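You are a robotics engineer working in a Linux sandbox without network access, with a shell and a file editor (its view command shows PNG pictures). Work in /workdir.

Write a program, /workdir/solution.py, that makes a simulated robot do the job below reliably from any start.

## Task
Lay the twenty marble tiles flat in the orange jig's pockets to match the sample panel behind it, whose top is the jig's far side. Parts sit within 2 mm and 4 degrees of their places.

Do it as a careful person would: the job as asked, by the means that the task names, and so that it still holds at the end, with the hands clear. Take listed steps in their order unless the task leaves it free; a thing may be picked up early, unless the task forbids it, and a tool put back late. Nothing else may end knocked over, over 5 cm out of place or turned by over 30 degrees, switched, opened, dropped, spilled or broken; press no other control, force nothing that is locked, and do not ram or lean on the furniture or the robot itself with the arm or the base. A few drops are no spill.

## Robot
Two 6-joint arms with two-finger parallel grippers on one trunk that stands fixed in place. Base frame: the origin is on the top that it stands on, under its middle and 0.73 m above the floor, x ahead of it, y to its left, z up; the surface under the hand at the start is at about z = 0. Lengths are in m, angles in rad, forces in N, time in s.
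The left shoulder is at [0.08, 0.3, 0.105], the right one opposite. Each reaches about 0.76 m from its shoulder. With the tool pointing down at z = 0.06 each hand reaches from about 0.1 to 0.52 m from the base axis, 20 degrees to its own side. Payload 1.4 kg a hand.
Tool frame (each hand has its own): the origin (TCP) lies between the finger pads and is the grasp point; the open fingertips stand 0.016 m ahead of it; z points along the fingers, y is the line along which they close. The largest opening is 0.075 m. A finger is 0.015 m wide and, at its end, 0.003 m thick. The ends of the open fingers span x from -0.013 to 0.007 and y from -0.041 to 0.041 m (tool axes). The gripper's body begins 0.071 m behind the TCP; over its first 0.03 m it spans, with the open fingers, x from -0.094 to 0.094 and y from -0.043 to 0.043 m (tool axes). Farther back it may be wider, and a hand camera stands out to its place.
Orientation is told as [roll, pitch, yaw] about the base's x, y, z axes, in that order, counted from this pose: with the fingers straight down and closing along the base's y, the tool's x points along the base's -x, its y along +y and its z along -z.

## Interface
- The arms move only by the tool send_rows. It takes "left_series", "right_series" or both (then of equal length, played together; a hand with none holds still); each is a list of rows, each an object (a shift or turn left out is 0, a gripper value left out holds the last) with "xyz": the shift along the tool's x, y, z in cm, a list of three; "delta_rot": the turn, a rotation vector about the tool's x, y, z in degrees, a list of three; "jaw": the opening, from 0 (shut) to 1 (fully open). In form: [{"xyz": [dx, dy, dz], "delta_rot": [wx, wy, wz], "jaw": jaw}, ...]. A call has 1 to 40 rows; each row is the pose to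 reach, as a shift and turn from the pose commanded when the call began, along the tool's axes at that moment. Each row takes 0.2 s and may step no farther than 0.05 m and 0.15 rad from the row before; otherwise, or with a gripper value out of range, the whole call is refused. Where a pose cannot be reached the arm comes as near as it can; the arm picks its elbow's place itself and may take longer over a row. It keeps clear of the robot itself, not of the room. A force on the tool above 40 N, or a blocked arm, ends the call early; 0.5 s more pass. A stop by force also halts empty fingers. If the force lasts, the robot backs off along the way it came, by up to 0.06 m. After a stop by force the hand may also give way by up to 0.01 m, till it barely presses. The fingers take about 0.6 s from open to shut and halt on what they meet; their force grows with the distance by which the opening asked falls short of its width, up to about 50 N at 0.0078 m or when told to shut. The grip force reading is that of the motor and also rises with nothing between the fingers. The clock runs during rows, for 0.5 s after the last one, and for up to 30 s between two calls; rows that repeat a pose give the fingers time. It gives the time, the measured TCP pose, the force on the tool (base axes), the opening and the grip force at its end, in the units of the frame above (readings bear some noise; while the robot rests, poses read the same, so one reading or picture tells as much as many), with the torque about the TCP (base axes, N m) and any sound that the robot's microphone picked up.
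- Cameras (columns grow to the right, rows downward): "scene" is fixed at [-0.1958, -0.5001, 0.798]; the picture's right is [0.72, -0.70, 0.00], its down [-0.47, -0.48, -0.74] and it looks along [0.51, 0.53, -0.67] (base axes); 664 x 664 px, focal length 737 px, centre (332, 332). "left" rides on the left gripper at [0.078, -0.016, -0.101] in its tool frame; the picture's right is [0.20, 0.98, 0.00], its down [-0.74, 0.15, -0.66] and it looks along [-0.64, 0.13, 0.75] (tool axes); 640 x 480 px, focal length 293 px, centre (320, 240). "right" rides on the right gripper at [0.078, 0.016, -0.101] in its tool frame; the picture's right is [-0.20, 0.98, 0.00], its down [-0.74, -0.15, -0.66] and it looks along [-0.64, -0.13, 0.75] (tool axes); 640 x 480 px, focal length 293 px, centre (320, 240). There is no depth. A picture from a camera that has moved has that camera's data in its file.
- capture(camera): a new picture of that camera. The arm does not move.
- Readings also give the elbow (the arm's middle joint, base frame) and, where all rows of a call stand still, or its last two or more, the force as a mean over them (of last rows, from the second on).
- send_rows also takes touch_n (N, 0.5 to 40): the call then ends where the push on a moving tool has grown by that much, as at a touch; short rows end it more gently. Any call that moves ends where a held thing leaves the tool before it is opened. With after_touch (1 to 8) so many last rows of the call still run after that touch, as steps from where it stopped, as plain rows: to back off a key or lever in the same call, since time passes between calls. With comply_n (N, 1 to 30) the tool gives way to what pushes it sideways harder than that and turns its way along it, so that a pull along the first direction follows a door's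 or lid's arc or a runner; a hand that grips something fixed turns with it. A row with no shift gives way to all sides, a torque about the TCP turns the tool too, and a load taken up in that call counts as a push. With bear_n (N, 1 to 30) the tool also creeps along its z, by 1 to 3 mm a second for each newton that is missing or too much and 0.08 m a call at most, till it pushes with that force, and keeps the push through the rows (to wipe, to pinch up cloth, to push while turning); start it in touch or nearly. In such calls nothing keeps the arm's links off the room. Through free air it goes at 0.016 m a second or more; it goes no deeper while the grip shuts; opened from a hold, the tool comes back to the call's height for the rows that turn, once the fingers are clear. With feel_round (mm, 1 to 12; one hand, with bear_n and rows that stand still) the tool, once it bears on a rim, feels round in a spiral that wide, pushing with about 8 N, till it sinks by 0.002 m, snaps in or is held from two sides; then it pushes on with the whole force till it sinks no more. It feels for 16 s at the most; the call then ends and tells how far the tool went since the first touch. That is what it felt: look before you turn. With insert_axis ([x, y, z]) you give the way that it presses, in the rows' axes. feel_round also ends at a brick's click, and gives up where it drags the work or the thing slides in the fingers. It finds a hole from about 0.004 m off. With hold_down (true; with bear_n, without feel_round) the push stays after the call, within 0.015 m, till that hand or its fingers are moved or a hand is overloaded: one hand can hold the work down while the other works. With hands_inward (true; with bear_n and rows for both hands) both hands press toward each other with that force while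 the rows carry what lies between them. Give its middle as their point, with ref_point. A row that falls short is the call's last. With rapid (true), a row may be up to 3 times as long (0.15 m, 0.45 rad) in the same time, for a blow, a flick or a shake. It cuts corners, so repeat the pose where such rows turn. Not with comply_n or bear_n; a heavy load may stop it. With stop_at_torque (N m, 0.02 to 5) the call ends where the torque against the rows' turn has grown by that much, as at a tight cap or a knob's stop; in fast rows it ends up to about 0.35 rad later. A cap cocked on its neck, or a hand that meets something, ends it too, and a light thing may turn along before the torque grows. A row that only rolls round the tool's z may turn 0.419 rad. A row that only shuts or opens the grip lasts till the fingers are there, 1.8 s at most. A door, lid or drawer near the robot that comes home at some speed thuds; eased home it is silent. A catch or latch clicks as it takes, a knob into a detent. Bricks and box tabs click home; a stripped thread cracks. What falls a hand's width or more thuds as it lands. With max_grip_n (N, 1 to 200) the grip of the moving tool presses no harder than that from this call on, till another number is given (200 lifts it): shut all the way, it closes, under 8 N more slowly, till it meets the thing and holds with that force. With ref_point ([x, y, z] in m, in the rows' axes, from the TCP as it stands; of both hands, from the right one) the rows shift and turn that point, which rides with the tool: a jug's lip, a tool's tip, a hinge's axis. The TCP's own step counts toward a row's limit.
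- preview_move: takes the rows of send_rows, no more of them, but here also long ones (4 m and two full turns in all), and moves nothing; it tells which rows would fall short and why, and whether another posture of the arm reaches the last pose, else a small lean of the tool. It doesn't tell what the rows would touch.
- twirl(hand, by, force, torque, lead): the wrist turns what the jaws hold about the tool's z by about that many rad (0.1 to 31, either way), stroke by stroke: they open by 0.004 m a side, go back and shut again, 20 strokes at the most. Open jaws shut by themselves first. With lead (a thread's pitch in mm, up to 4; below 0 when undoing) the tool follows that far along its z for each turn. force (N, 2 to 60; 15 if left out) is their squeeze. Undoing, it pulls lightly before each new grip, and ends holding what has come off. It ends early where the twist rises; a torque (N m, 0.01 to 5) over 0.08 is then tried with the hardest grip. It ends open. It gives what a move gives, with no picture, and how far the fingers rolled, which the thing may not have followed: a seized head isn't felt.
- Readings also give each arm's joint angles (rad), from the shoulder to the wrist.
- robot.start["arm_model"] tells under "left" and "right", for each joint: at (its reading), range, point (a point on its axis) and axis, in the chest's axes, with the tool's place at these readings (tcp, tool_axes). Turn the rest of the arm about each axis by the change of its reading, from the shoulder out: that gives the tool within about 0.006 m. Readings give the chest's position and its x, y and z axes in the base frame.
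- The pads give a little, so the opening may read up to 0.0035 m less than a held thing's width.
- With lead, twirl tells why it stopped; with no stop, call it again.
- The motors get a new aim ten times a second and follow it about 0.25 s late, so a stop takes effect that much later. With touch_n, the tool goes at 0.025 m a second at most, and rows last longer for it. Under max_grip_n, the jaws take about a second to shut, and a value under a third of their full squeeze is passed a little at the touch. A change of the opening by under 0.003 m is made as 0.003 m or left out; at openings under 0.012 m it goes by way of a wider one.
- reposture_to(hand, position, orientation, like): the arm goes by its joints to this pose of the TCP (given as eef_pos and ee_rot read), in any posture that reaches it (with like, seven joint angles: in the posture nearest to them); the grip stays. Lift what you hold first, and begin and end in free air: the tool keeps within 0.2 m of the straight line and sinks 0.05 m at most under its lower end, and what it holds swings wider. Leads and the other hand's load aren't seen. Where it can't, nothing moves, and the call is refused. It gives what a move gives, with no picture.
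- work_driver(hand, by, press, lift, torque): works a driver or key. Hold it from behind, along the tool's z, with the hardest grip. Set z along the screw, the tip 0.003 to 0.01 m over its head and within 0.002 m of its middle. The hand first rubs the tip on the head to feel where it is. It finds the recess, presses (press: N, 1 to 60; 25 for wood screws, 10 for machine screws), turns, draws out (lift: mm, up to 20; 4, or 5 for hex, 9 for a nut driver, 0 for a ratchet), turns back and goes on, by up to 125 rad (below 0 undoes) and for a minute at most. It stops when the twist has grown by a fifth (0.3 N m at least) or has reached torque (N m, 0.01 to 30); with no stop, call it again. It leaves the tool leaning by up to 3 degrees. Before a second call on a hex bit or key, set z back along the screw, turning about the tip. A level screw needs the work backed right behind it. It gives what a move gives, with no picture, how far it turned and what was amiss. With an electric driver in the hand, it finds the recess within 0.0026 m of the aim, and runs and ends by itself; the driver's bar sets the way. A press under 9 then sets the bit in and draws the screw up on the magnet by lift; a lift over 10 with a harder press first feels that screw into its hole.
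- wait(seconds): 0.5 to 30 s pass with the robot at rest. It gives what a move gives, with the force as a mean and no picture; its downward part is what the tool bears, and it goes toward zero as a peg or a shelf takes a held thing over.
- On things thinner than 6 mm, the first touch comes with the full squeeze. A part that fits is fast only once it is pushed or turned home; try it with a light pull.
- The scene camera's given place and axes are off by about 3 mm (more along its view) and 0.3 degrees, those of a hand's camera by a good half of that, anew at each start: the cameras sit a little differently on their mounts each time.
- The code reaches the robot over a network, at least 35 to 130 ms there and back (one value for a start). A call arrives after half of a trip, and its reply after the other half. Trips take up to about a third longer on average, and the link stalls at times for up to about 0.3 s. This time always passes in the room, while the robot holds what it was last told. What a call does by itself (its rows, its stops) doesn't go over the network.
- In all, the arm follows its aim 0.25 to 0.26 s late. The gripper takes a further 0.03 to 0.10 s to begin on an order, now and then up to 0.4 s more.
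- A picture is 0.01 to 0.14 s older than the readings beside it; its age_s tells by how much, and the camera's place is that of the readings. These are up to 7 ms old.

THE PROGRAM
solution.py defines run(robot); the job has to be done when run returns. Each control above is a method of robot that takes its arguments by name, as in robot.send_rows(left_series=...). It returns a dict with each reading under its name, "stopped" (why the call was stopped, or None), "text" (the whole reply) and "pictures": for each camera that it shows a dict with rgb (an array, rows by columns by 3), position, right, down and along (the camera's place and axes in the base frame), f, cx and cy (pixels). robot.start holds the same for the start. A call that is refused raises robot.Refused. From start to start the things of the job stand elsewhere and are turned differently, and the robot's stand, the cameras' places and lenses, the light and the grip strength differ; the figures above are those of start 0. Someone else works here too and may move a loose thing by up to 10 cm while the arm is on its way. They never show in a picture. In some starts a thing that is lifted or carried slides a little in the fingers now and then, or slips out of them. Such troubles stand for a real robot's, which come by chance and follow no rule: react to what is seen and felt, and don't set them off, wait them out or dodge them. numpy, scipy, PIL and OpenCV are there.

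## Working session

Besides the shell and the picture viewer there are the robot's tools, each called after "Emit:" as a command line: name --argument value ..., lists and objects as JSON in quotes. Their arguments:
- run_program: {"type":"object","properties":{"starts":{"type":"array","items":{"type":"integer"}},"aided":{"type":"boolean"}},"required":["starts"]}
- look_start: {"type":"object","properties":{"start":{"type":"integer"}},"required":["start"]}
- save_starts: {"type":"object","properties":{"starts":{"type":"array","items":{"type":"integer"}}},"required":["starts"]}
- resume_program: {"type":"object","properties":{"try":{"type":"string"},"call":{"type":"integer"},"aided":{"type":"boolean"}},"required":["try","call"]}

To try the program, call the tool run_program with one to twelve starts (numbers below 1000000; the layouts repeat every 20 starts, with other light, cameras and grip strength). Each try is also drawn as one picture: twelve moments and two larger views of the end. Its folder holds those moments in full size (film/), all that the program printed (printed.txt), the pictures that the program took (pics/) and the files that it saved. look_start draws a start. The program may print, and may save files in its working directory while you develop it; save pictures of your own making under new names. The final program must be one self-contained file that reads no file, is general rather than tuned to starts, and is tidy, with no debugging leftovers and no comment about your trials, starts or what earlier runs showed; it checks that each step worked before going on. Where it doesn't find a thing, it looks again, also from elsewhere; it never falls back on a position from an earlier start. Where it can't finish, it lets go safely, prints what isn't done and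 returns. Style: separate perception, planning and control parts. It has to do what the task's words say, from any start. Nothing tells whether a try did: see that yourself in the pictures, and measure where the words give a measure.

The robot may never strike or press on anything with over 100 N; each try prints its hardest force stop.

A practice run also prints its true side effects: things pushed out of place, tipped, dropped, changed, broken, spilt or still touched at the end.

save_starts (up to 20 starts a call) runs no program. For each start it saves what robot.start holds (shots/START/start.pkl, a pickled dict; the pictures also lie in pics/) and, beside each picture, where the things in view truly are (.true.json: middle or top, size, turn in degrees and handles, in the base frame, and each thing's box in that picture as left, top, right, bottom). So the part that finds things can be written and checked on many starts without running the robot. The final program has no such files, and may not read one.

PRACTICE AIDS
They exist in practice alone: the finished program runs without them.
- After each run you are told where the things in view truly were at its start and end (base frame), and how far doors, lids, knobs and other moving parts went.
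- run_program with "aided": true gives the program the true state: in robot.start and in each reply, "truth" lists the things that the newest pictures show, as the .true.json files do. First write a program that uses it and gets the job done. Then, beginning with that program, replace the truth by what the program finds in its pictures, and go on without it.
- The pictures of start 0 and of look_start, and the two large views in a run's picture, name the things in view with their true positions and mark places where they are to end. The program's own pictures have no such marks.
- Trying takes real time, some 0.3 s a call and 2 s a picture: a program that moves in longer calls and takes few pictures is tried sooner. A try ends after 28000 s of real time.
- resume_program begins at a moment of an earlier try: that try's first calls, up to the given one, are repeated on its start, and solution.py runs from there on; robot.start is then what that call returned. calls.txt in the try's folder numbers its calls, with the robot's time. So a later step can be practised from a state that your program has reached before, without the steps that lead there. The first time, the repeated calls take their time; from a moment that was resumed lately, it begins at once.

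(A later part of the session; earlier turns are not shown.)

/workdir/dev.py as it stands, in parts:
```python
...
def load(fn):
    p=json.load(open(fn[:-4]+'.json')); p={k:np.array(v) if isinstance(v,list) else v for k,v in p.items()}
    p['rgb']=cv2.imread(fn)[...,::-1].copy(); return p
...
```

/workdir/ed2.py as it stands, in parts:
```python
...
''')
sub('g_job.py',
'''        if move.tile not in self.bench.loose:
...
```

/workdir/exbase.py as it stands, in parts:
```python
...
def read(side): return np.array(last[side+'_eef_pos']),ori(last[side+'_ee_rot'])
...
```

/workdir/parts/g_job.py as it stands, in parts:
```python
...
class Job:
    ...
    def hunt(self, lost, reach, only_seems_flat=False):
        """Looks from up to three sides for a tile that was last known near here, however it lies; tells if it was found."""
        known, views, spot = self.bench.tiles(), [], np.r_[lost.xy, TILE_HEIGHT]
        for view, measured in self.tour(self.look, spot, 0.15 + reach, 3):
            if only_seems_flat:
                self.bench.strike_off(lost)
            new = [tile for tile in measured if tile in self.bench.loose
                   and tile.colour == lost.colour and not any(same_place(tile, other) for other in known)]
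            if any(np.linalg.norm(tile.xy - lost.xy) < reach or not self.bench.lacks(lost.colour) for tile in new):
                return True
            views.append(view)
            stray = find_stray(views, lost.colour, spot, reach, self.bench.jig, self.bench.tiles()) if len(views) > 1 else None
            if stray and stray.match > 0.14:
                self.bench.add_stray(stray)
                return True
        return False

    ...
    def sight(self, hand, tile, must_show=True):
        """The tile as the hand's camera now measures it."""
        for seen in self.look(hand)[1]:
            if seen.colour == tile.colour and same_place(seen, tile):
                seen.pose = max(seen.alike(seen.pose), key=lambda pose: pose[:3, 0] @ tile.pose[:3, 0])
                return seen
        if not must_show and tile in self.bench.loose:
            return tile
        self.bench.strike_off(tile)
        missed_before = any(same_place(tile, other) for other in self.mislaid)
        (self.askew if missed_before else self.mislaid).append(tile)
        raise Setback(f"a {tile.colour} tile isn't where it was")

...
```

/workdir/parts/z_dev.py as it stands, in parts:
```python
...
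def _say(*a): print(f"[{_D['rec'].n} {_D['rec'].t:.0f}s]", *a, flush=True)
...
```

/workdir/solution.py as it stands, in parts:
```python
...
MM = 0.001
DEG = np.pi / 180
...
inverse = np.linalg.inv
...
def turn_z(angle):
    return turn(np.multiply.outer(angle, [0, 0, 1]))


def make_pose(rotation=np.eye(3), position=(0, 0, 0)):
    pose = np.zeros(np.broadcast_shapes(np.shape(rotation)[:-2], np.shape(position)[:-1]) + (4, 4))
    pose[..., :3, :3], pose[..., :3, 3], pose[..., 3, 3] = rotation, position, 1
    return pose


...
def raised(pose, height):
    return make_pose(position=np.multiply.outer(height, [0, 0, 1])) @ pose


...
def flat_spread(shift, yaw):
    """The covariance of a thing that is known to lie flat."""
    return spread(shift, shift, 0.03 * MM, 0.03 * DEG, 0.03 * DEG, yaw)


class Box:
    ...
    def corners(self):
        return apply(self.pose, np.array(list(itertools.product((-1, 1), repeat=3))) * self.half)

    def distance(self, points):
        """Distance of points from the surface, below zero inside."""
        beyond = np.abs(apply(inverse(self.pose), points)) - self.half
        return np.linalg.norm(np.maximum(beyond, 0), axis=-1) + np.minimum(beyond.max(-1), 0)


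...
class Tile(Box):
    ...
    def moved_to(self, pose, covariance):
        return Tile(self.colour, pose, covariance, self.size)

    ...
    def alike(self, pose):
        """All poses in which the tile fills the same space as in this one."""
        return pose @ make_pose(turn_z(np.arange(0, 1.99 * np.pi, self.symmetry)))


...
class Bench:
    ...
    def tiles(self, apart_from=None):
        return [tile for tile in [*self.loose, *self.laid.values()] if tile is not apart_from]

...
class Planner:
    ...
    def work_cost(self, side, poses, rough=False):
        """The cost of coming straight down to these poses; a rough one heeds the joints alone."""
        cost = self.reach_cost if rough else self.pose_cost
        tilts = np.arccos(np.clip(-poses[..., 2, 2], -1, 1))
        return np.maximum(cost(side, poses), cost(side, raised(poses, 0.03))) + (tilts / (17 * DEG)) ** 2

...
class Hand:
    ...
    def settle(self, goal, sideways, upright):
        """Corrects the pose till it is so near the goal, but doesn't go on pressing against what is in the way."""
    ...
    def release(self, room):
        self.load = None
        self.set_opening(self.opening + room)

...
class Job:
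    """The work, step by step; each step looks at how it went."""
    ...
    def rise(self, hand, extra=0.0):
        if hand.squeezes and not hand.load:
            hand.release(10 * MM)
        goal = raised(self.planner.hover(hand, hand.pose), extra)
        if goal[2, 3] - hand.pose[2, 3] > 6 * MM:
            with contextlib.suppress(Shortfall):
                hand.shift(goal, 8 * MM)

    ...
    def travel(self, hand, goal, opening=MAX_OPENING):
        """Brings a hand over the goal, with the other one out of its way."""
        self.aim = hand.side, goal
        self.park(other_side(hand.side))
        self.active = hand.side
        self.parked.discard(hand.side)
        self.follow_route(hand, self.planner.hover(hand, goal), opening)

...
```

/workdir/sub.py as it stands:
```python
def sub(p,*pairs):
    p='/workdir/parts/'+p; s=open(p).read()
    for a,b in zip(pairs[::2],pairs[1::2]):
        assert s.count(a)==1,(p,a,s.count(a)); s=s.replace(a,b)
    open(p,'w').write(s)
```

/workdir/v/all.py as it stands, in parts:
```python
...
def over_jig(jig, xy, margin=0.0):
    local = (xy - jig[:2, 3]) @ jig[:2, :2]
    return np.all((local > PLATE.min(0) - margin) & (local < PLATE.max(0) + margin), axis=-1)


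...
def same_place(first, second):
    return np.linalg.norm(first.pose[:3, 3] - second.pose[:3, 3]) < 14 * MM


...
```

```bash
cd /workdir && cat > parts/zy_lean.py <<'EOF'

_LEAN = {4: 112, 8: 104, 12: 118, 15: 100}
_lay = Job.lay
def _lay2(j, h, p):
    _D['lays'] += 1
    if _D['lays'] not in _LEAN: return _lay(j, h, p)
    r = _LEAN[_D['lays']] - (15 if h.load.size[0] < .04 else 0) * 0.5
    best = None
    for a in (np.pi, np.pi / 2, -np.pi / 2):
        for y in (-60, -30, 0, 30, 60):
            for q in h.load.alike(j.bench.jig @ make_pose(turn_z(a)) @ make_pose(position=(r * MM, y * MM, 22 * MM))):
                t = h.load.moved_to(q, None)
                room = min([o.distance(t.corners()).min() for o in j.bench.tiles()] + [.03])
                c = j.planner.work_cost(h.side, (q @ inverse(h.load.pose))[None])[0] - 300 * room
                if best is None or c < best[0]: best = c, q
    q = best[1]; _say('  FORCED LEAN', q[:3, 3].round(3), best[0])
    j.travel(h, q @ inverse(h.load.pose)); h.settle(q @ inverse(h.load.pose), 1.5 * MM, 2 * MM)
    t = h.load.moved_to(raised(q, -14.5 * MM), flat_spread(2 * MM, 3 * DEG))
    h.release(12 * MM); j.bench.loose.append(t); j.rise(h, 10 * MM)
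Job.lay = _lay2
EOF
cat parts/[a-z]_*.py parts/zy_lean.py > solution.py
```

```text
(no output)
```

Emit:
run_program --starts '[78,171]' --aided true

```text
start 78: the program ran to its end; ended at 1689 s after 956 calls; force stops 0; side effects: none; picture: runs/042_start78/film.png
truly, at the start (base frame, m): white marble tile middle [0.196, -0.07, 0.008], turned -90.0 degrees; white marble tile middle [0.373, -0.238, 0.008], turned -74.0 degrees; green marble tile middle [0.285, 0.366, 0.008], turned -100.0 degrees; red marble square middle [0.485, 0.354, 0.008], turned -85.0 degrees; white marble tile middle [0.178, 0.204, 0.008], turned -66.0 degrees; yellow marble square middle [0.448, -0.078, 0.008], turned 25.0 degrees; green marble tile middle [0.337, 0.35, 0.008], turned -96.0 degrees; white marble tile middle [0.122, -0.164, 0.008], turned 136.0 degrees; green marble tile middle [0.222, 0.344, 0.008], turned -116.0 degrees; green marble tile middle [0.345, 0.231, 0.008], turned -100.0 degrees; green marble tile middle [0.373, -0.147, 0.008], turned -100.0 degrees; white marble tile middle [0.275, -0.091, 0.008], turned -163.0 degrees; white marble tile middle [0.439, -0.256, 0.008], turned -78.0 degrees; yellow marble square middle [0.483, 0.194, 0.008], turned -48.0 degrees; green marble tile middle [0.231, 0.228, 0.008], turned -92.0 degrees; red marble square middle [0.537, -0.121, 0.008], turned -165.0 degrees
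truly, at the end (base frame, m): white marble tile middle [0.423, 0.081, 0.016], turned 90.0 degrees; white marble tile middle [0.288, -0.026, 0.016], turned -180.0 degrees; green marble tile middle [0.318, 0.126, 0.016], turned -180.0 degrees; green marble tile middle [0.378, -0.026, 0.016], turned 180.0 degrees; red marble square middle [0.393, 0.095, 0.016], turned 88.0 degrees; white marble tile middle [0.362, 0.11, 0.016], turned -90.0 degrees; yellow marble square middle [0.392, 0.005, 0.016], turned 0.0 degrees; green marble tile middle [0.333, 0.08, 0.016], turned 90.0 degrees; white marble tile middle [0.332, -0.01, 0.016], turned 90.0 degrees; green marble tile middle [0.273, 0.11, 0.016], turned 89.0 degrees; green marble tile middle [0.363, 0.02, 0.016], turned -90.0 degrees; green marble tile middle [0.424, -0.01, 0.016], turned -90.0 degrees; white marble tile middle [0.378, 0.066, 0.016], turned 0.0 degrees; white marble tile middle [0.273, 0.02, 0.016], turned -89.0 degrees; yellow marble square middle [0.304, 0.095, 0.016], turned -90.0 degrees; green marble tile middle [0.288, 0.064, 0.016], turned 180.0 degrees
] jig 561/0.98 meas 0 loose 0 
[911 1567s]    stray 2 ('white [57, 27, 15] [0.339, -0.07, 0.013] yaw 88 tilt 12', np.float64(0.73)) cpu 12.2
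[911 1567s]   hunted True
[911 1567s] RESCUE right white [57, 27, 15] [0.339, -0.07, 0.013] yaw 88 tilt 12 w 27 tip [339.0, -70.0, 7.0] tilt 10
[913 1583s]    look inn [0.6, 0.4, -0.1, 0.0, -0.1, 0.0] jig 157/0.99 meas 0 loose 1 
[913 1583s]      doubt 16:-1.3 7:-0.4
[919 1599s]    look inn [0.1, -0.1, 0.3, 0.0, -0.2, 0.1] jig 385/0.96 meas 0 loose 0 held 1.00/0.55 [-0.7, 0.4, 1.6, -0.3, -0.4, 0.2]
[923 1607s] PUT white [57, 27, 15] [0.287, -0.108, 0.007] yaw -40 tilt 0
[924 1610s] HUNT white [57, 27, 15] [0.287, -0.108, 0.007] yaw -40 tilt 0 0.075 {}
[926 1612s]    look inn [-0.9, 0.6, -0.7, 0.1, -0.2, 0.2] jig 252/0.97 meas 1 loose 1 
[926 1612s]   hunted True
[926 1612s] PICK left white [57, 27, 15] [0.288, -0.108, 0.007] yaw 139 tilt 0 w 27 tilt 10 rim True pocket 17
[929 1622s]    look inn [-0.6, -0.4, -0.5, 0.2, 0.1, -0.1] jig 459/0.95 meas 1 loose 1 
[932 1626s]    look inn [0.7, 0.2, 0.6, 0.0, 0.1, 0.2] jig 364/0.95 meas 1 loose 1 
[934 1630s] LAY 17
[936 1633s]    look inn [-0.3, 0.2, -0.6, -0.1, -0.1, -0.2] jig 557/0.94 meas 0 loose 0 held 1.00/0.64 [-0.6, -0.4, 1.8, 0.1, 1.7, 0.3]
[940 1637s]    look inn [0.4, 0.2, 0.2, -0.1, 0.0, 0.0] jig 561/0.94 meas 0 loose 0 held 0.98/0.73 [-0.0, -0.3, 0.7, 0.2, 0.2, 0.4]
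[940 1637s]   ease from [0.3, -0.1, 8.4, -0.1, -1.8, 0.1]
[941 1641s]   eased True [-0.3, -0.3, 1.0, 0.0, -0.6, -0.0]
[945 1645s]    look inn [0.2, 0.3, -0.9, 0.2, -0.0, 0.0] jig 705/0.97 meas 0 loose 0 
[945 1645s]   laid 20 seating 3.6 [0.8, -0.4, 0.0, 0.0, 0.0, 0.0]
[945 1645s] INSPECT
[947 1652s]    look inn [-0.3, -1.0, -0.7, 0.0, -0.1, 0.0] jig 945/0.98 meas 0 loose 0 
[947 1652s]      doubt 12:-1.0 0:-0.1 3:+1.4 2:+0.3 10:+1.3 11:+0.8 4:+0.7 5:+0.3 14:+1.2 18:-0.1 15:-0.7 16:+0.7 7:+0.7 1:+1.0 8:+0.2 6:+2.1 9:+0.6 19:+1.2 17:-0.0
[949 1662s]    look inn [-0.6, 1.0, -0.5, -0.0, -0.2, -0.1] jig 987/0.99 meas 0 loose 0 
[949 1662s]      doubt 4:+1.1 17:+1.9
[951 1668s]    look inn [1.1, -1.5, -0.1, -0.0, -0.1, 0.1] jig 982/0.98 meas 0 loose 0 
[951 1668s]      doubt 4:+2.3
[953 1675s]    look inn [0.1, 0.1, -1.0, -0.2, 0.2, 0.0] jig 679/0.97 meas 0 loose 0 
[953 1675s]      doubt 4:+2.1
[955 1684s]    look inn [0.4, 0.5, -0.1, -0.1, 0.2, -0.0] jig 878/0.99 meas 0 loose 0 
[955 1684s]   inspected 9 7 6 5 6 7 6 5 7 6 7 9 6 6 7 9 5 7 8 5
All twenty tiles lie in their pockets.
[956 1689s] END cpu 264

start 171: the program ran to its end; ended at 1242 s after 744 calls; force stops 0; side effects: none; picture: runs/042_start171/film.png
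truly, at the start (base frame, m): white marble tile middle [0.179, 0.138, 0.008], turned -117.0 degrees; white marble tile middle [0.366, -0.072, 0.008], turned -81.0 degrees; green marble tile middle [0.292, 0.542, 0.008], turned -102.0 degrees; green marble tile middle [0.17, 0.006, 0.008], turned -97.0 degrees; red marble square middle [0.186, 0.388, 0.008], turned -78.0 degrees; white marble tile middle [0.144, 0.44, 0.008], turned -176.0 degrees; yellow marble square middle [0.1, -0.079, 0.008], turned -96.0 degrees; green marble tile middle [0.352, 0.559, 0.008], turned -112.0 degrees; white marble tile middle [0.101, 0.019, 0.008], turned -80.0 degrees; green marble tile middle [0.226, 0.479, 0.008], turned 171.0 degrees; green marble tile middle [0.368, 0.443, 0.008], turned -96.0 degrees; green marble tile middle [0.356, 0.074, 0.008], turned -76.0 degrees; white marble tile middle [0.275, 0.038, 0.008], turned -82.0 degrees; white marble tile middle [0.464, -0.018, 0.008], turned -73.0 degrees; yellow marble square middle [0.239, 0.567, 0.008], turned 101.0 degrees; green marble tile middle [0.284, 0.415, 0.008], turned -101.0 degrees
truly, at the end (base frame, m): white marble tile middle [0.272, 0.22, 0.016], turned -90.0 degrees; white marble tile middle [0.334, 0.19, 0.016], turned 90.0 degrees; green marble tile middle [0.273, 0.31, 0.016], turned -90.0 degrees; green marble tile middle [0.379, 0.175, 0.016], turned 0.0 degrees; red marble square middle [0.303, 0.206, 0.016], turned -90.0 degrees; white marble tile middle [0.363, 0.311, 0.016], turned 90.0 degrees; yellow marble square middle [0.394, 0.205, 0.016], turned 0.0 degrees; green marble tile middle [0.317, 0.325, 0.016], turned -180.0 degrees; white marble tile middle [0.378, 0.265, 0.016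], turned 180.0 degrees; green marble tile middle [0.363, 0.219, 0.016], turned -90.0 degrees; green marble tile middle [0.333, 0.28, 0.016], turned -90.0 degrees; green marble tile middle [0.423, 0.189, 0.016], turned -90.0 degrees; white marble tile middle [0.318, 0.236, 0.016], turned -180.0 degrees; white marble tile middle [0.287, 0.175, 0.016], turned 180.0 degrees; yellow marble square middle [0.303, 0.295, 0.016], turned -1.0 degrees; green marble tile middle [0.288, 0.265, 0.016], turned -179.0 degrees
0.1, -0.3, -0.0] jig 762/0.97 meas 0 loose 0 held 0.40/0.28 [-0.3, 1.6, 0.4, 1.5, -0.1, 0.2]
[695 1149s] SETBACK the held tile can't be made out
Setback: the held tile can't be made out
[697 1160s]    look inn [0.8, -0.3, -0.2, -0.1, -0.1, 0.0] jig 461/0.97 meas 0 loose 0 held 0.47/0.08 [-0.8, -1.8, 0.9, 0.2, -0.1, 0.2]
[701 1167s] PUT red [27, 27, 15] [0.179, 0.211, 0.007] yaw 160 tilt 0
[701 1167s] PICK left red [27, 27, 15] [0.179, 0.211, 0.007] yaw 160 tilt 0 w 27 tilt 0 rim True pocket 19
[703 1169s]    look inn [0.2, 0.2, 0.3, -0.0, 0.1, -0.1] jig 375/0.98 meas 1 loose 1 
[706 1172s]    look inn [-0.2, -0.3, 0.5, 0.1, -0.0, 0.0] jig 346/0.97 meas 1 loose 1 
[711 1177s]    look inn [-0.2, -0.2, 0.3, 0.1, 0.0, 0.0] jig 350/0.98 meas 1 loose 1 
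[714 1182s] LAY 19
[716 1184s]    look inn [-0.6, 0.4, -1.0, -0.2, -0.1, 0.0] jig 903/0.96 meas 0 loose 0 held 0.98/0.55 [0.1, -1.0, -1.0, -0.4, 0.0, -0.2]
[720 1188s]    look inn [0.4, -0.1, 0.2, -0.1, 0.0, -0.1] jig 954/0.94 meas 0 loose 0 held 0.91/0.47 [-0.6, -0.6, -0.3, 0.8, -0.1, -0.3]
[724 1191s]    look inn [0.2, 0.3, 0.3, 0.1, 0.0, 0.1] jig 903/0.99 meas 0 loose 0 held 0.94/0.47 [0.4, -0.4, -0.0, 0.5, -0.0, -0.2]
[728 1194s]    look inn [-0.2, -0.4, -0.4, -0.0, 0.0, 0.0] jig 953/0.94 meas 0 loose 0 held 0.78/0.46 [0.3, -0.4, -0.0, 1.4, 0.1, -0.0]
[728 1194s]   ease from [-0.2, -1.1, 8.2, 0.9, 0.3, 0.1]
[729 1198s]   eased True [0.3, 0.1, -0.3, 0.1, 0.1, -0.1]
[733 1203s]    look inn [-0.1, 0.0, 0.1, 0.1, -0.0, 0.1] jig 931/0.99 meas 0 loose 0 
[733 1203s]      doubt 19:+1.3
[733 1203s]   laid 20 seating 1.3 [-0.0, 0.8, 0.0, 0.0, 0.0, 0.0]
[733 1203s] INSPECT
[735 1206s]    look inn [-0.4, 0.1, -0.4, -0.1, -0.1, -0.0] jig 976/0.98 meas 0 loose 0 
[735 1206s]      doubt 18:+0.8 6:+1.2 12:+0.7 11:+0.1 15:+0.0 4:+1.0 10:-0.6 3:+1.5 7:-0.2 14:+0.5 5:+0.5 9:+0.8 0:-0.4 16:-1.9 2:+0.3 1:+0.6 17:+1.3 8:-1.0 19:+1.3
[737 1216s]    look inn [-0.7, 0.1, -0.7, -0.1, 0.0, -0.2] jig 999/0.99 meas 0 loose 0 
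[737 1216s]      doubt 4:-0.5 10:+1.0 7:+0.6 14:+0.4 17:+2.3 8:+1.7
[739 1223s]    look inn [1.3, -0.8, 0.2, 0.1, -0.0, 0.1] jig 972/0.96 meas 0 loose 0 
[739 1223s]      doubt 4:+1.3
[741 1229s]    look inn [1.1, -0.4, -0.7, -0.1, 0.5, -0.1] jig 805/0.99 meas 0 loose 0 
[741 1229s]      doubt 4:+2.3
[743 1238s]    look inn [-1.2, 0.2, -0.4, -0.0, -0.1, -0.1] jig 951/0.99 meas 0 loose 0 
[743 1238s]   inspected 9 7 6 5 5 6 6 7 10 6 5 7 11 6 5 6 7 8 6 7
All twenty tiles lie in their pockets.
[744 1242s] END cpu 169
```

```bash
cd /workdir && cp v/final_030.py solution.py && for d in runs/042_*; do echo == $d; grep "SETBACK\|HUNT\|hunted\|stray\|RESCUE\|PUT\|DRAG\|SEARCH\|inspected\|Not done\|Stopped\|Error\|END\|CAP\|FORCED" $d/printed.txt | grep -v "^Setback" | cut -c1-170; done
```

```text
== runs/042_start171
[99 168s]   FORCED LEAN [0.31 0.36 0.02] -8.999990776911329
[105 183s] SETBACK a green tile isn't where it was
[191 320s]   FORCED LEAN [0.28 0.35 0.02] -8.999979316812116
[281 460s]   FORCED LEAN [0.28 0.13 0.02] -8.99991435587753
[349 553s]   FORCED LEAN [0.31 0.15 0.02] -5.399763781998732
[390 618s] SETBACK a white tile isn't where it was
[412 646s] SETBACK a yellow tile slipped out of the fingers
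[413 647s] SETBACK stopped in row 1 (left hand): the held thing left the tool; the commanded pose is now the measured one
[413 647s] HUNT yellow [27, 27, 15] [0.384, 0.208, 0.045] yaw -179 tilt 0 0.075 {}
[418 658s]    stray 2 ('yellow [27, 27, 15] [0.383, 0.207, 0.016] yaw 1 tilt 3', np.float64(0.31)) cpu 2.6
[418 658s]   hunted True
[460 718s] SETBACK a white tile slipped out of the fingers
[462 722s] SETBACK the left hand fell short
[462 722s] HUNT white [57, 27, 15] [0.361, -0.07, 0.036] yaw 99 tilt 0 0.075 {}
[464 726s]   hunted True
[496 763s] SETBACK the held tile can't be made out
[504 780s] PUT white [57, 27, 15] [0.284, 0.087, 0.008] yaw 140 tilt 0
[603 921s] SEARCH ['red [27, 27, 15] [0.281, 0.358, 0.008] yaw 90 tilt 0', 'green [57, 27, 15] [0.312, 0.371, 0.007] yaw 90 tilt 0']
[605 928s] DRAG left red [27, 27, 15] [0.282, 0.359, 0.007] yaw 94 tilt 0 [0.06 0.   0.  ] tilt 25 tip [ 5. -1.]
[613 946s] SETBACK a red tile isn't where it was to slide
[642 994s] SEARCH []
[682 1122s] SETBACK a red tile isn't where it was
[682 1122s] SEARCH []
[695 1149s] SETBACK the held tile can't be made out
[701 1167s] PUT red [27, 27, 15] [0.179, 0.211, 0.007] yaw 160 tilt 0
[743 1238s]   inspected 9 7 6 5 5 6 6 7 10 6 5 7 11 6 5 6 7 8 6 7
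[744 1242s] END cpu 169
== runs/042_start78
[92 170s]   FORCED LEAN [ 0.23 -0.01  0.02] -8.999407673815867
[100 185s] SETBACK a white tile isn't where it was
[194 323s]   FORCED LEAN [ 0.29 -0.05  0.02] -8.141692791458832
[305 520s]   FORCED LEAN [ 0.24 -0.01  0.02] -6.993511958850719
[317 537s] SETBACK the left hand is held off its place
[324 553s] PUT yellow [27, 27, 15] [0.188, 0.092, 0.008] yaw -160 tilt 0
[393 649s] SETBACK the right hand is held off its place
[400 664s] PUT white [57, 27, 15] [0.208, -0.089, 0.007] yaw 80 tilt 0
[409 675s]   FORCED LEAN [ 0.35 -0.05  0.02] -8.979632639857167
[436 719s] SETBACK the right hand is held off its place
[443 734s] PUT green [57, 27, 15] [0.288, -0.149, 0.007] yaw -40 tilt 0
[472 772s] SETBACK the right hand is held off its place
[479 788s] PUT green [57, 27, 15] [0.208, -0.089, 0.008] yaw -80 tilt 0
[566 903s] SETBACK the right hand is held off its place
[574 920s] PUT white [57, 27, 15] [0.187, 0.071, 0.008] yaw 120 tilt 0
[603 966s] SETBACK the left hand is held off its place
[610 984s] PUT white [57, 27, 15] [0.187, 0.072, 0.008] yaw -140 tilt 0
[612 989s] SETBACK a white tile isn't where it was
[612 989s] HUNT white [57, 27, 15] [0.227, -0.007, 0.007] yaw 8 tilt 0 0.04 {'only_seems_flat': True}
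[616 1005s]    stray 2 ('white [57, 27, 15] [0.229, -0.01, 0.014] yaw 1 tilt 14', np.float64(0.61)) cpu 10.8
[616 1005s]   hunted True
[616 1005s] RESCUE right white [57, 27, 15] [0.229, -0.01, 0.014] yaw 1 tilt 14 w 27 tip [229.0, -10.0, 7.0] tilt 10
[631 1058s] PUT white [57, 27, 15] [0.187, -0.008, 0.008] yaw -140 tilt 0
[632 1060s] HUNT white [57, 27, 15] [0.187, -0.008, 0.008] yaw -140 tilt 0 0.075 {}
[634 1065s]   hunted True
[659 1115s] SETBACK a green tile isn't where it was
[688 1159s] SETBACK a green tile isn't where it was
[710 1188s] SETBACK the left hand is held off its place
[717 1203s] PUT white [57, 27, 15] [0.187, -0.029, 0.007] yaw -40 tilt 0
[748 1248s] SETBACK a green tile isn't where it was
[748 1248s] HUNT green [57, 27, 15] [0.298, -0.064, 0.008] yaw 58 tilt 0 0.04 {'only_seems_flat': True}
[752 1266s]    stray 2 ('green [57, 27, 15] [0.289, -0.054, 0.015] yaw 95 tilt 16', np.float64(0.55)) cpu 10.6
[752 1266s]   hunted True
[752 1266s] RESCUE right green [57, 27, 15] [0.289, -0.054, 0.015] yaw 95 tilt 16 w 27 tip [289.0, -54.0, 12.0] tilt 20
[766 1313s] PUT green [57, 27, 15] [0.268, -0.109, 0.008] yaw 40 tilt 0
[767 1316s] HUNT green [57, 27, 15] [0.268, -0.109, 0.008] yaw 40 tilt 0 0.075 {}
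[769 1321s]   hunted True
[903 1539s] SETBACK a white tile isn't where it was
[903 1539s] SEARCH []
[907 1554s] SETBACK a white tile isn't where it was
[907 1554s] HUNT white [57, 27, 15] [0.342, -0.066, 0.007] yaw 83 tilt 0 0.04 {'only_seems_flat': True}
[911 1567s]    stray 2 ('white [57, 27, 15] [0.339, -0.07, 0.013] yaw 88 tilt 12', np.float64(0.73)) cpu 12.2
[911 1567s]   hunted True
[911 1567s] RESCUE right white [57, 27, 15] [0.339, -0.07, 0.013] yaw 88 tilt 12 w 27 tip [339.0, -70.0, 7.0] tilt 10
[923 1607s] PUT white [57, 27, 15] [0.287, -0.108, 0.007] yaw -40 tilt 0
[924 1610s] HUNT white [57, 27, 15] [0.287, -0.108, 0.007] yaw -40 tilt 0 0.075 {}
[926 1612s]   hunted True
[955 1684s]   inspected 9 7 6 5 6 7 6 5 7 6 7 9 6 6 7 9 5 7 8 5
[956 1689s] END cpu 264
```

```bash
cd /workdir && python - <<'EOF'
from sub import sub
sub('g_job.py', '''        missed_before = any(same_place(tile, other) for other in self.mislaid)
        (self.askew if missed_before else self.mislaid).append(tile)
''', '''        if over_jig(self.bench.jig, tile.xy, 25 * MM) or any(same_place(tile, other) for other in self.mislaid):
            self.askew.append(tile)
        self.mislaid.append(tile)
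''', '''        """The tile as the hand's camera now measures it."""
''', '''        """The tile as the hand's camera now measures it.

        One that doesn't show is to be looked for; beside the jig, or missed twice, it may be leaning on something.
        """
''', '''        """Looks from up to three sides for a tile that was last known near here, however it lies; tells if it was found."""
''', '''        """Looks from up to three sides for a tile that was last known near here, however it lies; tells if it was found.

        With only_seems_flat, a flat tile that shows at that very place is not believed.
        """
''')
EOF
sed -n 214,262p parts/g_job.py; awk 'length>135{print FILENAME": "FNR": "length}' parts/[a-y]_*.py
```

```text
                yield self.bench.lacks(tile.colour) and self.hunt(tile, 0.13)

    def hunt(self, lost, reach, only_seems_flat=False):
        """Looks from up to three sides for a tile that was last known near here, however it lies; tells if it was found.

        With only_seems_flat, a flat tile that shows at that very place is not believed.
        """
        known, views, spot = self.bench.tiles(), [], np.r_[lost.xy, TILE_HEIGHT]
        for view, measured in self.tour(self.look, spot, 0.15 + reach, 3):
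            if only_seems_flat:
                self.bench.strike_off(lost)
            new = [tile for tile in measured if tile in self.bench.loose
                   and tile.colour == lost.colour and not any(same_place(tile, other) for other in known)]
            if any(np.linalg.norm(tile.xy - lost.xy) < reach or not self.bench.lacks(lost.colour) for tile in new):
                return True
            views.append(view)
            stray = find_stray(views, lost.colour, spot, reach, self.bench.jig, self.bench.tiles()) if len(views) > 1 else None
            if stray and stray.match > 0.14:
                self.bench.add_stray(stray)
                return True
        return False

    def recover(self, hand):
        """Lifts the hand well clear of a tile that has fallen, and finds that tile."""
        lost = self.fallen.pop()
        self.attempt(self.rise, hand, 0.05)
        if not (self.hunt(lost, 0.075) or self.hunt(lost, 0.13)):
            self.mislaid.append(lost)

    def sight(self, hand, tile, must_show=True):
        """The tile as the hand's camera now measures it.

        One that doesn't show is to be looked for; beside the jig, or missed twice, it may be leaning on something.
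        """
        for seen in self.look(hand)[1]:
            if seen.colour == tile.colour and same_place(seen, tile):
                seen.pose = max(seen.alike(seen.pose), key=lambda pose: pose[:3, 0] @ tile.pose[:3, 0])
                return seen
        if not must_show and tile in self.bench.loose:
            return tile
        self.bench.strike_off(tile)
        if over_jig(self.bench.jig, tile.xy, 25 * MM) or any(same_place(tile, other) for other in self.mislaid):
            self.askew.append(tile)
        self.mislaid.append(tile)
        raise Setback(f"a {tile.colour} tile isn't where it was")

    # ---- Moving a tile

    def pick(self, move):
```

```bash
cd /workdir && cat parts/b_psearch.py parts/b_qjig.py parts/c_calib.py
```

```text
# ---- Weighing many poses at once -----------------------------------------------------

STRETCH = 9 * MM
CHANCE_EDGE = 0.3


@functools.lru_cache
def probes(size):
    """For a box: short stretches of its edges with the two faces that meet there, and spots on its faces with theirs."""
    half, unit = np.array(size) / 2, np.eye(3)
    ticks = [(np.arange(count) + 0.5) / count * 2 - 1 for count in np.round(2 * half / STRETCH)]
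    stretches, meeting, spots, normals = [], [], [], []
    for a, b, c in ((0, 1, 2), (1, 2, 0), (2, 0, 1)):
        for first, second, tick in itertools.product((-unit[b], unit[b]), (-unit[c], unit[c]), ticks[a]):
            stretches.append(first + second + np.outer(tick + np.linspace(-0.7, 0.7, 4) / len(ticks[a]), unit[a]))
            meeting.append([first, second])
        for normal, u, v in itertools.product((-unit[a], unit[a]), ticks[b], ticks[c]):
            spots.append(normal + u * unit[b] + v * unit[c])
            normals.append(normal)
    return np.array(stretches) * (half - BEVEL), np.array(meeting), np.array(spots) * half, np.array(normals)


def edge_strength(view, pixels):
    """How plainly an edge runs along each of these rows of pixels, up to about one; also their lengths."""
    along = pixels[:, -1] - pixels[:, 0]
    length = np.linalg.norm(along, axis=1) + 1e-6
    across, down = (sample(image, pixels).mean(1) for image in view.slopes)
    return np.linalg.norm(across * along[:, 1:] - down * along[:, :1], axis=1) / length, length


def evidence(view, tile, poses, others):
    """How much the picture's edges and colours speak for each of these poses of the tile; zero is neutral.

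    Also gives what a perfect match of the parts that show would have scored.
    """
    stretches, meeting, spots, normals = probes(tile.size)
    eyes = apply(inverse(poses), view.eye)
    others = [other for other in others if other.distance(poses[::len(poses) // 40 + 1, :3, 3]).min() < 0.06]

    facing = (np.einsum("gfk,nk->ngf", meeting, eyes) > np.abs(meeting) @ tile.half).any(-1)
    owner, index = np.nonzero(facing)
    points = apply(poses[owner], stretches[index])
    pixels = view.project(points)
    strength, length = edge_strength(view, pixels)
    weight = np.minimum(length / 9, 1) * view.is_clear(pixels).all(1) * ~hidden_by(view, points.mean(1), others)
    score, most = (np.bincount(owner, weight * (value - CHANCE_EDGE), len(poses)) for value in (strength, 1))

    slant = (eyes @ normals.T - np.abs(normals) @ tile.half) / np.linalg.norm(eyes, axis=1, keepdims=True)
    owner, index = np.nonzero(slant > 0.1)
    points = apply(poses[owner], spots[index][:, None])[:, 0]
    weight = 0.3 * slant[owner, index] * view.shows(points, others)
    likeness = sample(view.colours[tile.colour], view.project(points))
    return score + np.bincount(owner, weight * (2 * likeness - 1), len(poses)), most + np.bincount(owner, weight, len(poses))


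def best_pose(merit, poses, covariance, rounds=4):
    """The pose of greatest merit, sought in ever smaller random steps from the best of these poses."""
    rng = np.random.default_rng(0)
    merits = merit(poses)
    for scale in 0.6 ** np.arange(rounds):
        leaders = poses[np.argsort(-merits)[:20]]
        steps = rng.multivariate_normal(np.zeros(6), covariance * scale ** 2, (15, len(leaders)))
        poses = np.concatenate([leaders, nudge(leaders, steps).reshape(-1, 4, 4)])
        merits = merit(poses)
    return poses[merits.argmax()], merits.max()


def poses_round(pose, covariance, count):
    steps = np.random.default_rng(0).multivariate_normal(np.zeros(6), covariance, count)
    return nudge(pose, np.r_[np.zeros((1, 6)), steps])


RELIEF_STEP, RELIEF_SIZE = 0.5 * MM, 721


def resting_poses(size, jig, tiles, places):
    """How a box of this size comes to lie on the bench, the jig and these tiles, when let down at each (x, y, yaw)."""
    middle = places[:, :2].mean(0)

    def cells(points):
        return np.round((points[..., :2] - middle) / RELIEF_STEP + RELIEF_SIZE // 2).astype(np.int32)

    relief = np.zeros((RELIEF_SIZE, RELIEF_SIZE), np.float32)
    cv2.fillConvexPoly(relief, cells(apply(jig, np.insert(PLATE, 2, 0, axis=1))), FLOOR)
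    for ends in apply(jig, RIBS.reshape(-1, 3)).reshape(-1, 2, 3):
        cv2.line(relief, *map(tuple, cells(ends).tolist()), RIB_TOP, 1, cv2.LINE_4)
    for tile in sorted(tiles, key=lambda tile: tile.pose[2, 3]):
        cv2.fillConvexPoly(relief, cv2.convexHull(cells(tile.corners())), tile.corners()[:, 2].max())

    corners = np.array([(1, 1), (-1, 1), (-1, -1), (1, -1), (1, 1)]) * size[:2] / 2
    rim = np.concatenate([np.linspace(a, b, int(np.linalg.norm(b - a) / (0.8 * RELIEF_STEP)))
                          for a, b in zip(corners, corners[1:])])
    level = make_pose(turn_z(places[:, 2]), np.insert(places[:, :2], 2, 0, axis=1))
    under = np.clip(cells(apply(level, np.insert(rim, 2, 0, axis=1))), 0, RELIEF_SIZE - 1)
    runs = len(rim) // 5
    heights = relief[under[..., 1], under[..., 0]][:, :5 * runs].reshape(-1, runs, 5).max(2)
    rim = np.float32(rim[2:5 * runs:5])

    slopes = np.zeros((len(places), 2), np.float32)
    steps = np.float32(list(itertools.product((0, -1, 1, -2, 2), repeat=2)))
    for stride in 0.25 * 0.5 ** np.arange(6, dtype=np.float32):
        lifts = ((heights - slopes @ rim.T)[:, None] - stride * steps @ rim.T).max(2)
        slopes += stride * steps[lifts.argmin(1)]
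    tilts = turn(np.c_[np.arctan(slopes[:, 1]), -np.arctan(slopes[:, 0]), np.zeros(len(slopes))])
    return level @ make_pose(tilts, lifts.min(1)[:, None] * [0, 0, 1]) @ make_pose(position=(0, 0, size[2] / 2))


@functools.lru_cache
def ways_to_lie(size):
    """Poses, from its proper one, that a tile can have in or on its pocket; also which of them are seated."""
    pocket = next(pocket for pocket in POCKETS if pocket[2:] == ((2, 1) if size == LONG else (1, 1)))
    proper = pocket_pose(np.eye(4), pocket)
    shifts = np.array([-3.5, -2.5, -1.7, -0.8, -0.4, 0, 0.4, 0.8, 1.7, 2.5, 3.5]) * MM
    yaws = np.array([-6, -3, -1.2, 0, 1.2, 3, 6]) * DEG
    places = np.array(list(itertools.product(shifts, shifts, yaws))) + [*proper[:2, 3], 0]
    poses = inverse(proper) @ resting_poses(size, np.eye(4), [], places)
    return poses, poses[:, 2, 3] < 0.5 * MM


def place_loose(view, guesses, others):
    """The tile near these guesses at it that the picture speaks for most.

    From afar, glare can make one colour look like another, so a close view has the last word on it.
    """
    tile, covariance = guesses[0], flat_spread(3 * MM, 3 * DEG)
    starts = np.concatenate([poses_round(guess.pose, covariance, 150) for guess in guesses])
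    pose, _ = best_pose(lambda poses: evidence(view, tile, poses, others)[0], starts, covariance / 9, 3)
    is_close = np.linalg.norm(pose[:3, 3] - view.eye) < 0.19
    colours = [tile.colour] + [colour for colour, size in TILE_SIZES.items() if is_close and size == tile.size]
    return max((Tile(colour, pose, covariance) for colour in colours), key=lambda rival: match_of([view], rival, others))


def place_held(view, held, slide):
    """Moves a held tile to where the picture has it; its prior goes along if it has plainly slid."""
    expected, covariance = held.prior

    def surprise(poses):
        steps = difference(poses, expected)
        return [0.5 * np.sum(steps @ np.linalg.inv(matrix) * steps, axis=-1) for matrix in (covariance, slide)]

    def merit(poses):
        stayed, slid = surprise(poses)
        return evidence(view, held, poses, [])[0] - 0.5 * np.minimum(stayed, 5 + slid)

    starts = np.r_[poses_round(expected, covariance, 400), poses_round(expected, slide, 1200)]
    held.pose, _ = best_pose(merit, starts, covariance / 2)
    stayed, slid = surprise(held.pose)
    if stayed > 5 + slid:
        held.prior = held.pose, covariance


def match_of(views, tile, others):
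    """The share of a perfect match that the tile's pose gets in these views."""
    score, most = np.sum([evidence(view, tile, tile.pose[None], others) for view in views], axis=0)[:, 0]
    return score / max(most, 3)


def beyond_known(view, colour, jig, tiles):
    """A copy of the view in which the known things' edges and colours speak for nothing else.

    Where their edges show as they should, that speaks against anything lying on them.
    """
    lines, borne_out, alike = np.zeros((3, *view.clear.shape), np.float32)

    def draw(stretches):
        pixels = view.project(stretches)
        pixels = pixels[view.is_clear(pixels).all(1)]
        strengths = [edge_strength(view, pixels + shift)[0] for shift in itertools.product((-1.2, 0, 1.2), repeat=2)]
        for ends, strength in zip(np.round(pixels[:, ::3]).astype(int).tolist(), ramp(np.max(strengths, axis=0), 0.35, 0.75)):
            cv2.line(lines, *ends, 1)
            cv2.line(borne_out, *ends, float(strength) - 0.5)

    ribs = np.linspace(RIBS[:, 0], RIBS[:, 1], 14, axis=1)[:, 1:-1]
    draw(apply(jig, ribs.reshape(-1, 4, 3)))
    for tile in sorted(tiles, key=lambda tile: -tile.distance(view.eye)):
        stretches, meeting, _, _ = probes(tile.size)
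        outline = silhouette(view, tile)
        lines[outline], borne_out[outline], alike[outline] = 0, 0, tile.colour == colour
        draw(apply(tile.pose, stretches[(meeting @ apply(inverse(tile.pose), view.eye) > np.abs(meeting) @ tile.half).any(-1)]))
    rest = copy.copy(view)
    rest.slopes = [image * (1 - 0.6 * cv2.dilate(lines, np.ones((5, 5))))[..., None] for image in view.slopes]
    rest.colours = {colour: np.minimum(view.colours[colour], 1 - 0.5 * cv2.dilate(alike, np.ones((3, 3))))
                    - 10 * cv2.GaussianBlur(borne_out, (0, 0), 4)}
    return rest


def find_stray(views, colour, spot, reach, jig, others):
    """The tile of this colour near the spot, however it lies or stands, apart from the others; or None."""
    views = [beyond_known(view, colour, jig, others) for view in views]
    ticks = np.arange(-reach, reach, 1.8 * MM)
    middles = spot[:2] + np.array([offset for offset in itertools.product(ticks, ticks) if np.hypot(*offset) < reach])
    patch = np.array(list(itertools.product((-7 * MM, 0, 7 * MM), (-7 * MM, 0, 7 * MM), [0])))
    likely = np.zeros(len(middles))
    for height in np.arange(12, 46, 4) * MM:
        pixels = [view.project(np.insert(middles, 2, height, axis=1)[:, None] + patch) for view in views]
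        clear = np.array([view.is_clear(spots) for view, spots in zip(views, pixels)])
        alike = np.array([sample(view.colours[colour], spots) for view, spots in zip(views, pixels)])
        likely = np.maximum(likely, np.sum(alike * clear, axis=(0, 2)) / np.maximum(clear.sum((0, 2)), 12))
    middles = middles[np.argsort(-likely)[:min(np.sum(likely > 0.4), 500)]]
    if len(middles) == 0:
        return None
    length, width, thickness = TILE_SIZES[colour]
    found = []
    for size in {(length, width, thickness), (length, thickness, width), (width, thickness, length)}:
        tile = Tile(colour, np.eye(4), None, size)

        def merit(poses):
            return sum(evidence(view, tile, poses, others)[0] for view in views)

        starts = []
        for yaw in np.arange(0, tile.symmetry, 5 * DEG):
            poses = resting_poses(size, jig, others, np.insert(middles, 2, yaw, axis=1))
            starts.append(poses[np.argsort(-merit(poses))[:10]])
        pose, score = best_pose(merit, np.concatenate(starts), spread(*[1.2 * MM] * 3, 3 * DEG, 3 * DEG, 2 * DEG), 6)
        found.append((score, tile.moved_to(pose, None)))
    tile = max(found, key=lambda entry: entry[0])[1]
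    tile.match = match_of(views, tile, others)
    return tile


# ---- The jig and the sample panel ----------------------------------------------------

def match_jig(view, middle=(0.35, 0.0), reach=0.4, yaws=tuple(np.arange(-45, 45, 3) * DEG)):
    """The jig's pose within reach of middle that best explains the orange plate and its ribs, or None."""
    step, size = 2 * MM, 171
    orange = cv2.morphologyEx(view.colours["orange"], cv2.MORPH_CLOSE, np.ones((5, 5))) * view.clear
    grey = np.clip(view.rgb[..., 1], 0, 255).astype(np.uint8)
    ridges = cv2.GaussianBlur(ramp(view.rgb[..., 1] - cv2.medianBlur(grey, 7), 2, 14) * orange, (0, 0), 1.2)
    span = size + 2 * int(reach / step)
    orange, wood = (plan_view(view, image, middle, FLOOR, span, step) for image in (orange, view.colours["wood"] * view.clear))
    ridges = cv2.GaussianBlur(plan_view(view, ridges, middle, RIB_TOP, span, step), (0, 0), 0.8)
    best = None, 0.0
    for yaw in yaws:
        flat = turn_z(yaw)[:2, :2]
        plate = drawn(PLATE @ flat.T, size, step)
        ring = cv2.dilate(plate, np.ones((17, 17))) - plate
        ribs = np.zeros((size, size), np.uint8)
        cv2.polylines(ribs, list(np.round(((RIBS[..., :2] @ flat.T)[..., ::-1] / step + size // 2) * 16).astype(np.int32)),
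                      False, 255, 1, cv2.LINE_AA, 4)
        ribs = np.float32(ribs / ribs.sum()) - plate / plate.sum()
        score = (cv2.matchTemplate(orange, (plate - 2 * ring) / plate.sum(), cv2.TM_CCORR)
                 - cv2.matchTemplate(wood, plate / plate.sum(), cv2.TM_CCORR) + 2 * cv2.matchTemplate(ridges, ribs, cv2.TM_CCORR))
        at = np.unravel_index(score.argmax(), score.shape)
        if score[at] > best[1]:
            best = make_pose(turn_z(yaw), [*(middle + (np.array(at) - len(score) // 2) * step), 0]), score[at]
    return best[0]


def find_jig(view):
    """The jig's pose from a camera whose own pose is trusted, or None; also the share of its ribs that showed."""
    jig = match_jig(view)
    if jig is None:
        return None, 0
    trial = copy.copy(view)
    slopes = carried_step(jig[:3, 3], view.eye)
    trial.prior = view.pose, slopes @ flat_spread(4 * MM, 2 * DEG) @ slopes.T
    fit(trial, (4, 3, 2, 1.5), jig)
    jig = view.pose @ inverse(trial.pose) @ jig
    return make_pose(turn_z(yaw_of(jig)), [*jig[:2, 3], 0]), trial.support * (trial.seen > 20)


def cells_of(pocket):
    row, column, rows, columns = pocket
    return np.array([(c + 0.5, r + 0.5) for r in range(row, row + rows) for c in range(column, column + columns)])


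def read_panel(view, jig):
    """Each pocket's colour on the sample panel, or None where the panel doesn't show plainly.

    The four small tiles fix the panel's grid in the picture; every cell is then read at several points.
    """
    colours = view.colours
    warm = np.maximum(np.maximum(colours["red"], colours["orange"]), colours["yellow"]) * view.clear
    blobs = cv2.morphologyEx((warm > 0.5).astype(np.uint8), cv2.MORPH_CLOSE, np.ones((3, 3)))
    _, _, stats, centres = cv2.connectedComponentsWithStats(blobs)
    behind = apply(inverse(jig), view.on_plane(centres, TILE_HEIGHT))[:, 0] > PLATE[:, 0].max() + 0.03
    spots = centres[behind & (stats[:, cv2.CC_STAT_AREA] > 40) & (stats[:, cv2.CC_STAT_AREA] < 5000)][:16]
    squares = np.float32([cells_of(pocket)[0] for pocket in POCKETS if pocket[2:] == (1, 1)])
    in_cell = np.array([[0, 0], [0.25, 0.25], [0.25, -0.25], [-0.25, 0.25], [-0.25, -0.25]])
    upright = make_pose(position=apply(jig, [0.25, 0, 0.1])) @ make_pose(jig[:3, :3])
    best = None, 0.55
    for chosen in itertools.combinations(spots, 4):
        eye = apply(inverse(upright), view.eye)
        rays = np.c_[(np.array(chosen) - view.centre) / view.focal, np.ones(4)] @ (upright[:3, :3].T @ view.pose[:3, :3]).T
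        hits = eye - rays * eye[0] / np.maximum(rays[:, :1], 1e-3)
        order = sorted(range(4), key=lambda k: -hits[k, 2])
        order = sorted(order[:2], key=lambda k: -hits[k, 1]) + sorted(order[2:], key=lambda k: -hits[k, 1])
        mapping = cv2.getPerspectiveTransform(squares, np.float32(chosen)[order])
        pattern, worst = [], 1.0
        for pocket in POCKETS:
            pixels = cv2.perspectiveTransform((cells_of(pocket)[:, None] + in_cell).reshape(1, -1, 2), mapping)[0]
            shares = {name: sample(colours[name] * view.clear, pixels).mean() for name in ("green", "white", "yellow")}
            if pocket[2:] == (1, 1):
                shares = {"yellow": shares["yellow"], "red": sample(warm, pixels).mean() - shares["yellow"]}
            else:
                del shares["yellow"]
            pattern.append(max(shares, key=shares.get))
            worst = min(worst, shares[pattern[-1]])
            if worst < best[1]:
                break
        else:
            best = dict(zip(POCKETS, pattern)), worst
    return best


def align_with_jig(view, jig):
    """Moves a camera whose pose is only roughly known to where the jig's ribs fit; False if they never do."""
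    expected, covariance = view.prior
    starts = np.random.default_rng(0).multivariate_normal(np.zeros(6), covariance / 2, 15)
    for step in [np.zeros(6), *starts]:
        view.pose = nudge(expected, step)
        found = match_jig(view, jig[:2, 3], 0.07, yaw_of(jig) + np.arange(-9, 10, 3) * DEG)
        if found is not None:
            view.pose = jig @ inverse(found) @ view.pose
            fit(view, (14, 10, 6, 3, 1.5), jig)
            if view.support > 0.8 and view.seen > 80:
                return True
    view.pose, view.covariance = view.prior
    return False


# ---- Where the hands truly are -------------------------------------------------------

class Calibration:
    """A Kalman filter for the error between a hand's read pose and its true one.

    The state holds the joints' offsets, their sag under gravity, offsets of the arm's base and of the
    tool, the play of the first joint, and a local remainder that fades as the arm moves on.
    """

    BASE, LOCAL = slice(10, 12), slice(-6, None)
    LOCAL_SPREAD = spread(1.2 * MM, 1.2 * MM, 1.0 * MM, 0.2 * DEG, 0.2 * DEG, 0.2 * DEG)
    STEP_SPREAD = spread(0.25 * MM, 0.25 * MM, 0.2 * MM, 0.06 * DEG, 0.06 * DEG, 0.06 * DEG)
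    PLAY = 0.0022

    def __init__(self, side, read):
        self.side, self.read, self.slack = side, read, 0.0
        joints, sags = [1.5 * DEG] * 6, [0.04, 0.04, 0.08, 0.08]
        base, tool = [3 * MM, 3 * MM, 2 * MM] + [0.3 * DEG] * 3, [1.5 * MM] * 3 + [0.5 * DEG] * 3
        self.covariance = spread(*joints, *sags, *base, *tool, 0.5, *np.sqrt(np.diag(self.LOCAL_SPREAD)))
        self.state = np.zeros(len(self.covariance))
        self.state[-7] = 1.0

    def slopes(self, read, slack):
        points, axes, _ = joint_axes(self.side, joint_angles(self.side, read))
        joints = np.c_[np.cross(axes, read[:3, 3] - points), axes].T
        weight = apply(read, WRIST_IN_TOOL * [0.6, 0, 0.6])
        torques = np.sum(axes * np.cross(weight - points, [0, 0, -1]), axis=1)
        return np.c_[joints, (joints * torques)[:, 1:5], carried_step(ARM_BASES[self.side], read[:3, 3]),
                     np.kron(np.eye(2), read[:3, :3]), joints[:, 0] * slack, np.eye(6)]

    def slack_at(self, read):
        swung = joint_angles(self.side, read)[0] - joint_angles(self.side, self.read)[0]
        return np.clip(self.slack - swung, -self.PLAY, self.PLAY)

    def fading(self, read):
        step = difference(read, self.read)
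        return np.exp(-np.linalg.norm(step[:3]) / 0.25 - np.linalg.norm(step[3:]) / 2.0)

    def error_at(self, read):
        state = self.state.copy()
        state[self.LOCAL] *= self.fading(read)
        return self.slopes(read, self.slack_at(read)) @ state

    def true_pose(self, read):
        return nudge(read, self.error_at(read))

    def read_pose(self, true):
        """The pose that will be read when the hand truly stands at this one."""
        read = true
        for _ in range(4):
            read = nudge(true, -self.error_at(read))
        return read

    def joint_offsets(self):
        """About how much larger the joints' angles for a true pose are than their readings will be."""
        angles = np.array([joint_angles(self.side, self.read)[0], 0.6, 1.5, 1.1, 0, 0])
        return joint_angles(self.side, self.true_pose(joint_axes(self.side, angles)[2])) - angles

    def doubt_base(self, shift):
        """Allows for a jig, and so a whole world, that may be so far from where it seemed."""
        self.covariance[self.BASE, self.BASE] += spread(shift, shift)

    @property
    def base_shift(self):
        return self.state[self.BASE].copy()

    def shift_world(self, shift):
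        self.state[self.BASE] += shift

    def follow(self, read):
        """Takes note that the hand has moved."""
        keep = np.ones(len(self.state))
        keep[self.LOCAL] = self.fading(read)
        self.state *= keep
        self.covariance *= np.outer(keep, keep)
        self.covariance[self.LOCAL, self.LOCAL] += (1 - keep[-1] ** 2) * self.LOCAL_SPREAD + self.STEP_SPREAD
        self.slack, self.read = self.slack_at(read), read

    def expect(self, mount):
        """The camera's likely pose, its covariance and how it depends on the state."""
        tool = self.true_pose(self.read)
        camera = tool @ mount
        slopes = carried_step(tool[:3, 3], camera[:3, 3]) @ self.slopes(self.read, self.slack)
        return camera, slopes @ self.covariance @ slopes.T, slopes

    def learn(self, mount, view):
        """Takes over the camera pose that a fit has drawn from the expected one and a picture."""
        _, covariance, slopes = self.expect(mount)
        gain = self.covariance @ slopes.T @ np.linalg.inv(covariance)
        for _ in range(3):
            self.state += gain @ difference(view.pose, self.true_pose(self.read) @ mount)
        self.covariance -= gain @ (covariance - view.covariance) @ gain.T
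        self.covariance = (self.covariance + self.covariance.T) / 2
```

```bash
cd /workdir && cp -r parts old/p22 && cat parts/[a-y]_*.py > solution.py && cp solution.py v/final_043.py && python -c "
import ast,builtins,re
src=open('solution.py').read(); t=ast.parse(src)
import importlib.util as u
s=u.spec_from_file_location('s','solution.py'); m=u.module_from_spec(s); s.loader.exec_module(m); print('ok',len(src.splitlines()))
names=[n.name for n in ast.walk(t) if isinstance(n,(ast.FunctionDef,ast.ClassDef))]+[x.id for n in t.body if isinstance(n,ast.Assign) for g in n.targets for x in ast.walk(g) if isinstance(x,ast.Name)]
print('unused',[n for n in names if len(re.findall(r'\b'+n+r'\b',src))<2])
"; grep -n -i "open(\|pickle\|truth\|debug\|start [0-9]" solution.py | grep -v "is_open"; ls runs | sed 's/.*start//' | sort -n | uniq | tr '\n' ' '
```

```text
ok 2466
unused []
1 3 6 17 19 20 21 22 23 24 25 26 27 28 29 30 31 32 33 34 35 36 37 38 39 40 41 42 43 44 45 46 47 48 49 50 51 52 53 54 55 56 57 58 59 60 61 62 63 64 65 66 67 68 69 73 76 77 78 96 116 136 156 171 176 184 186 187 199 204 206 207 216 224 226 236 1006 
```

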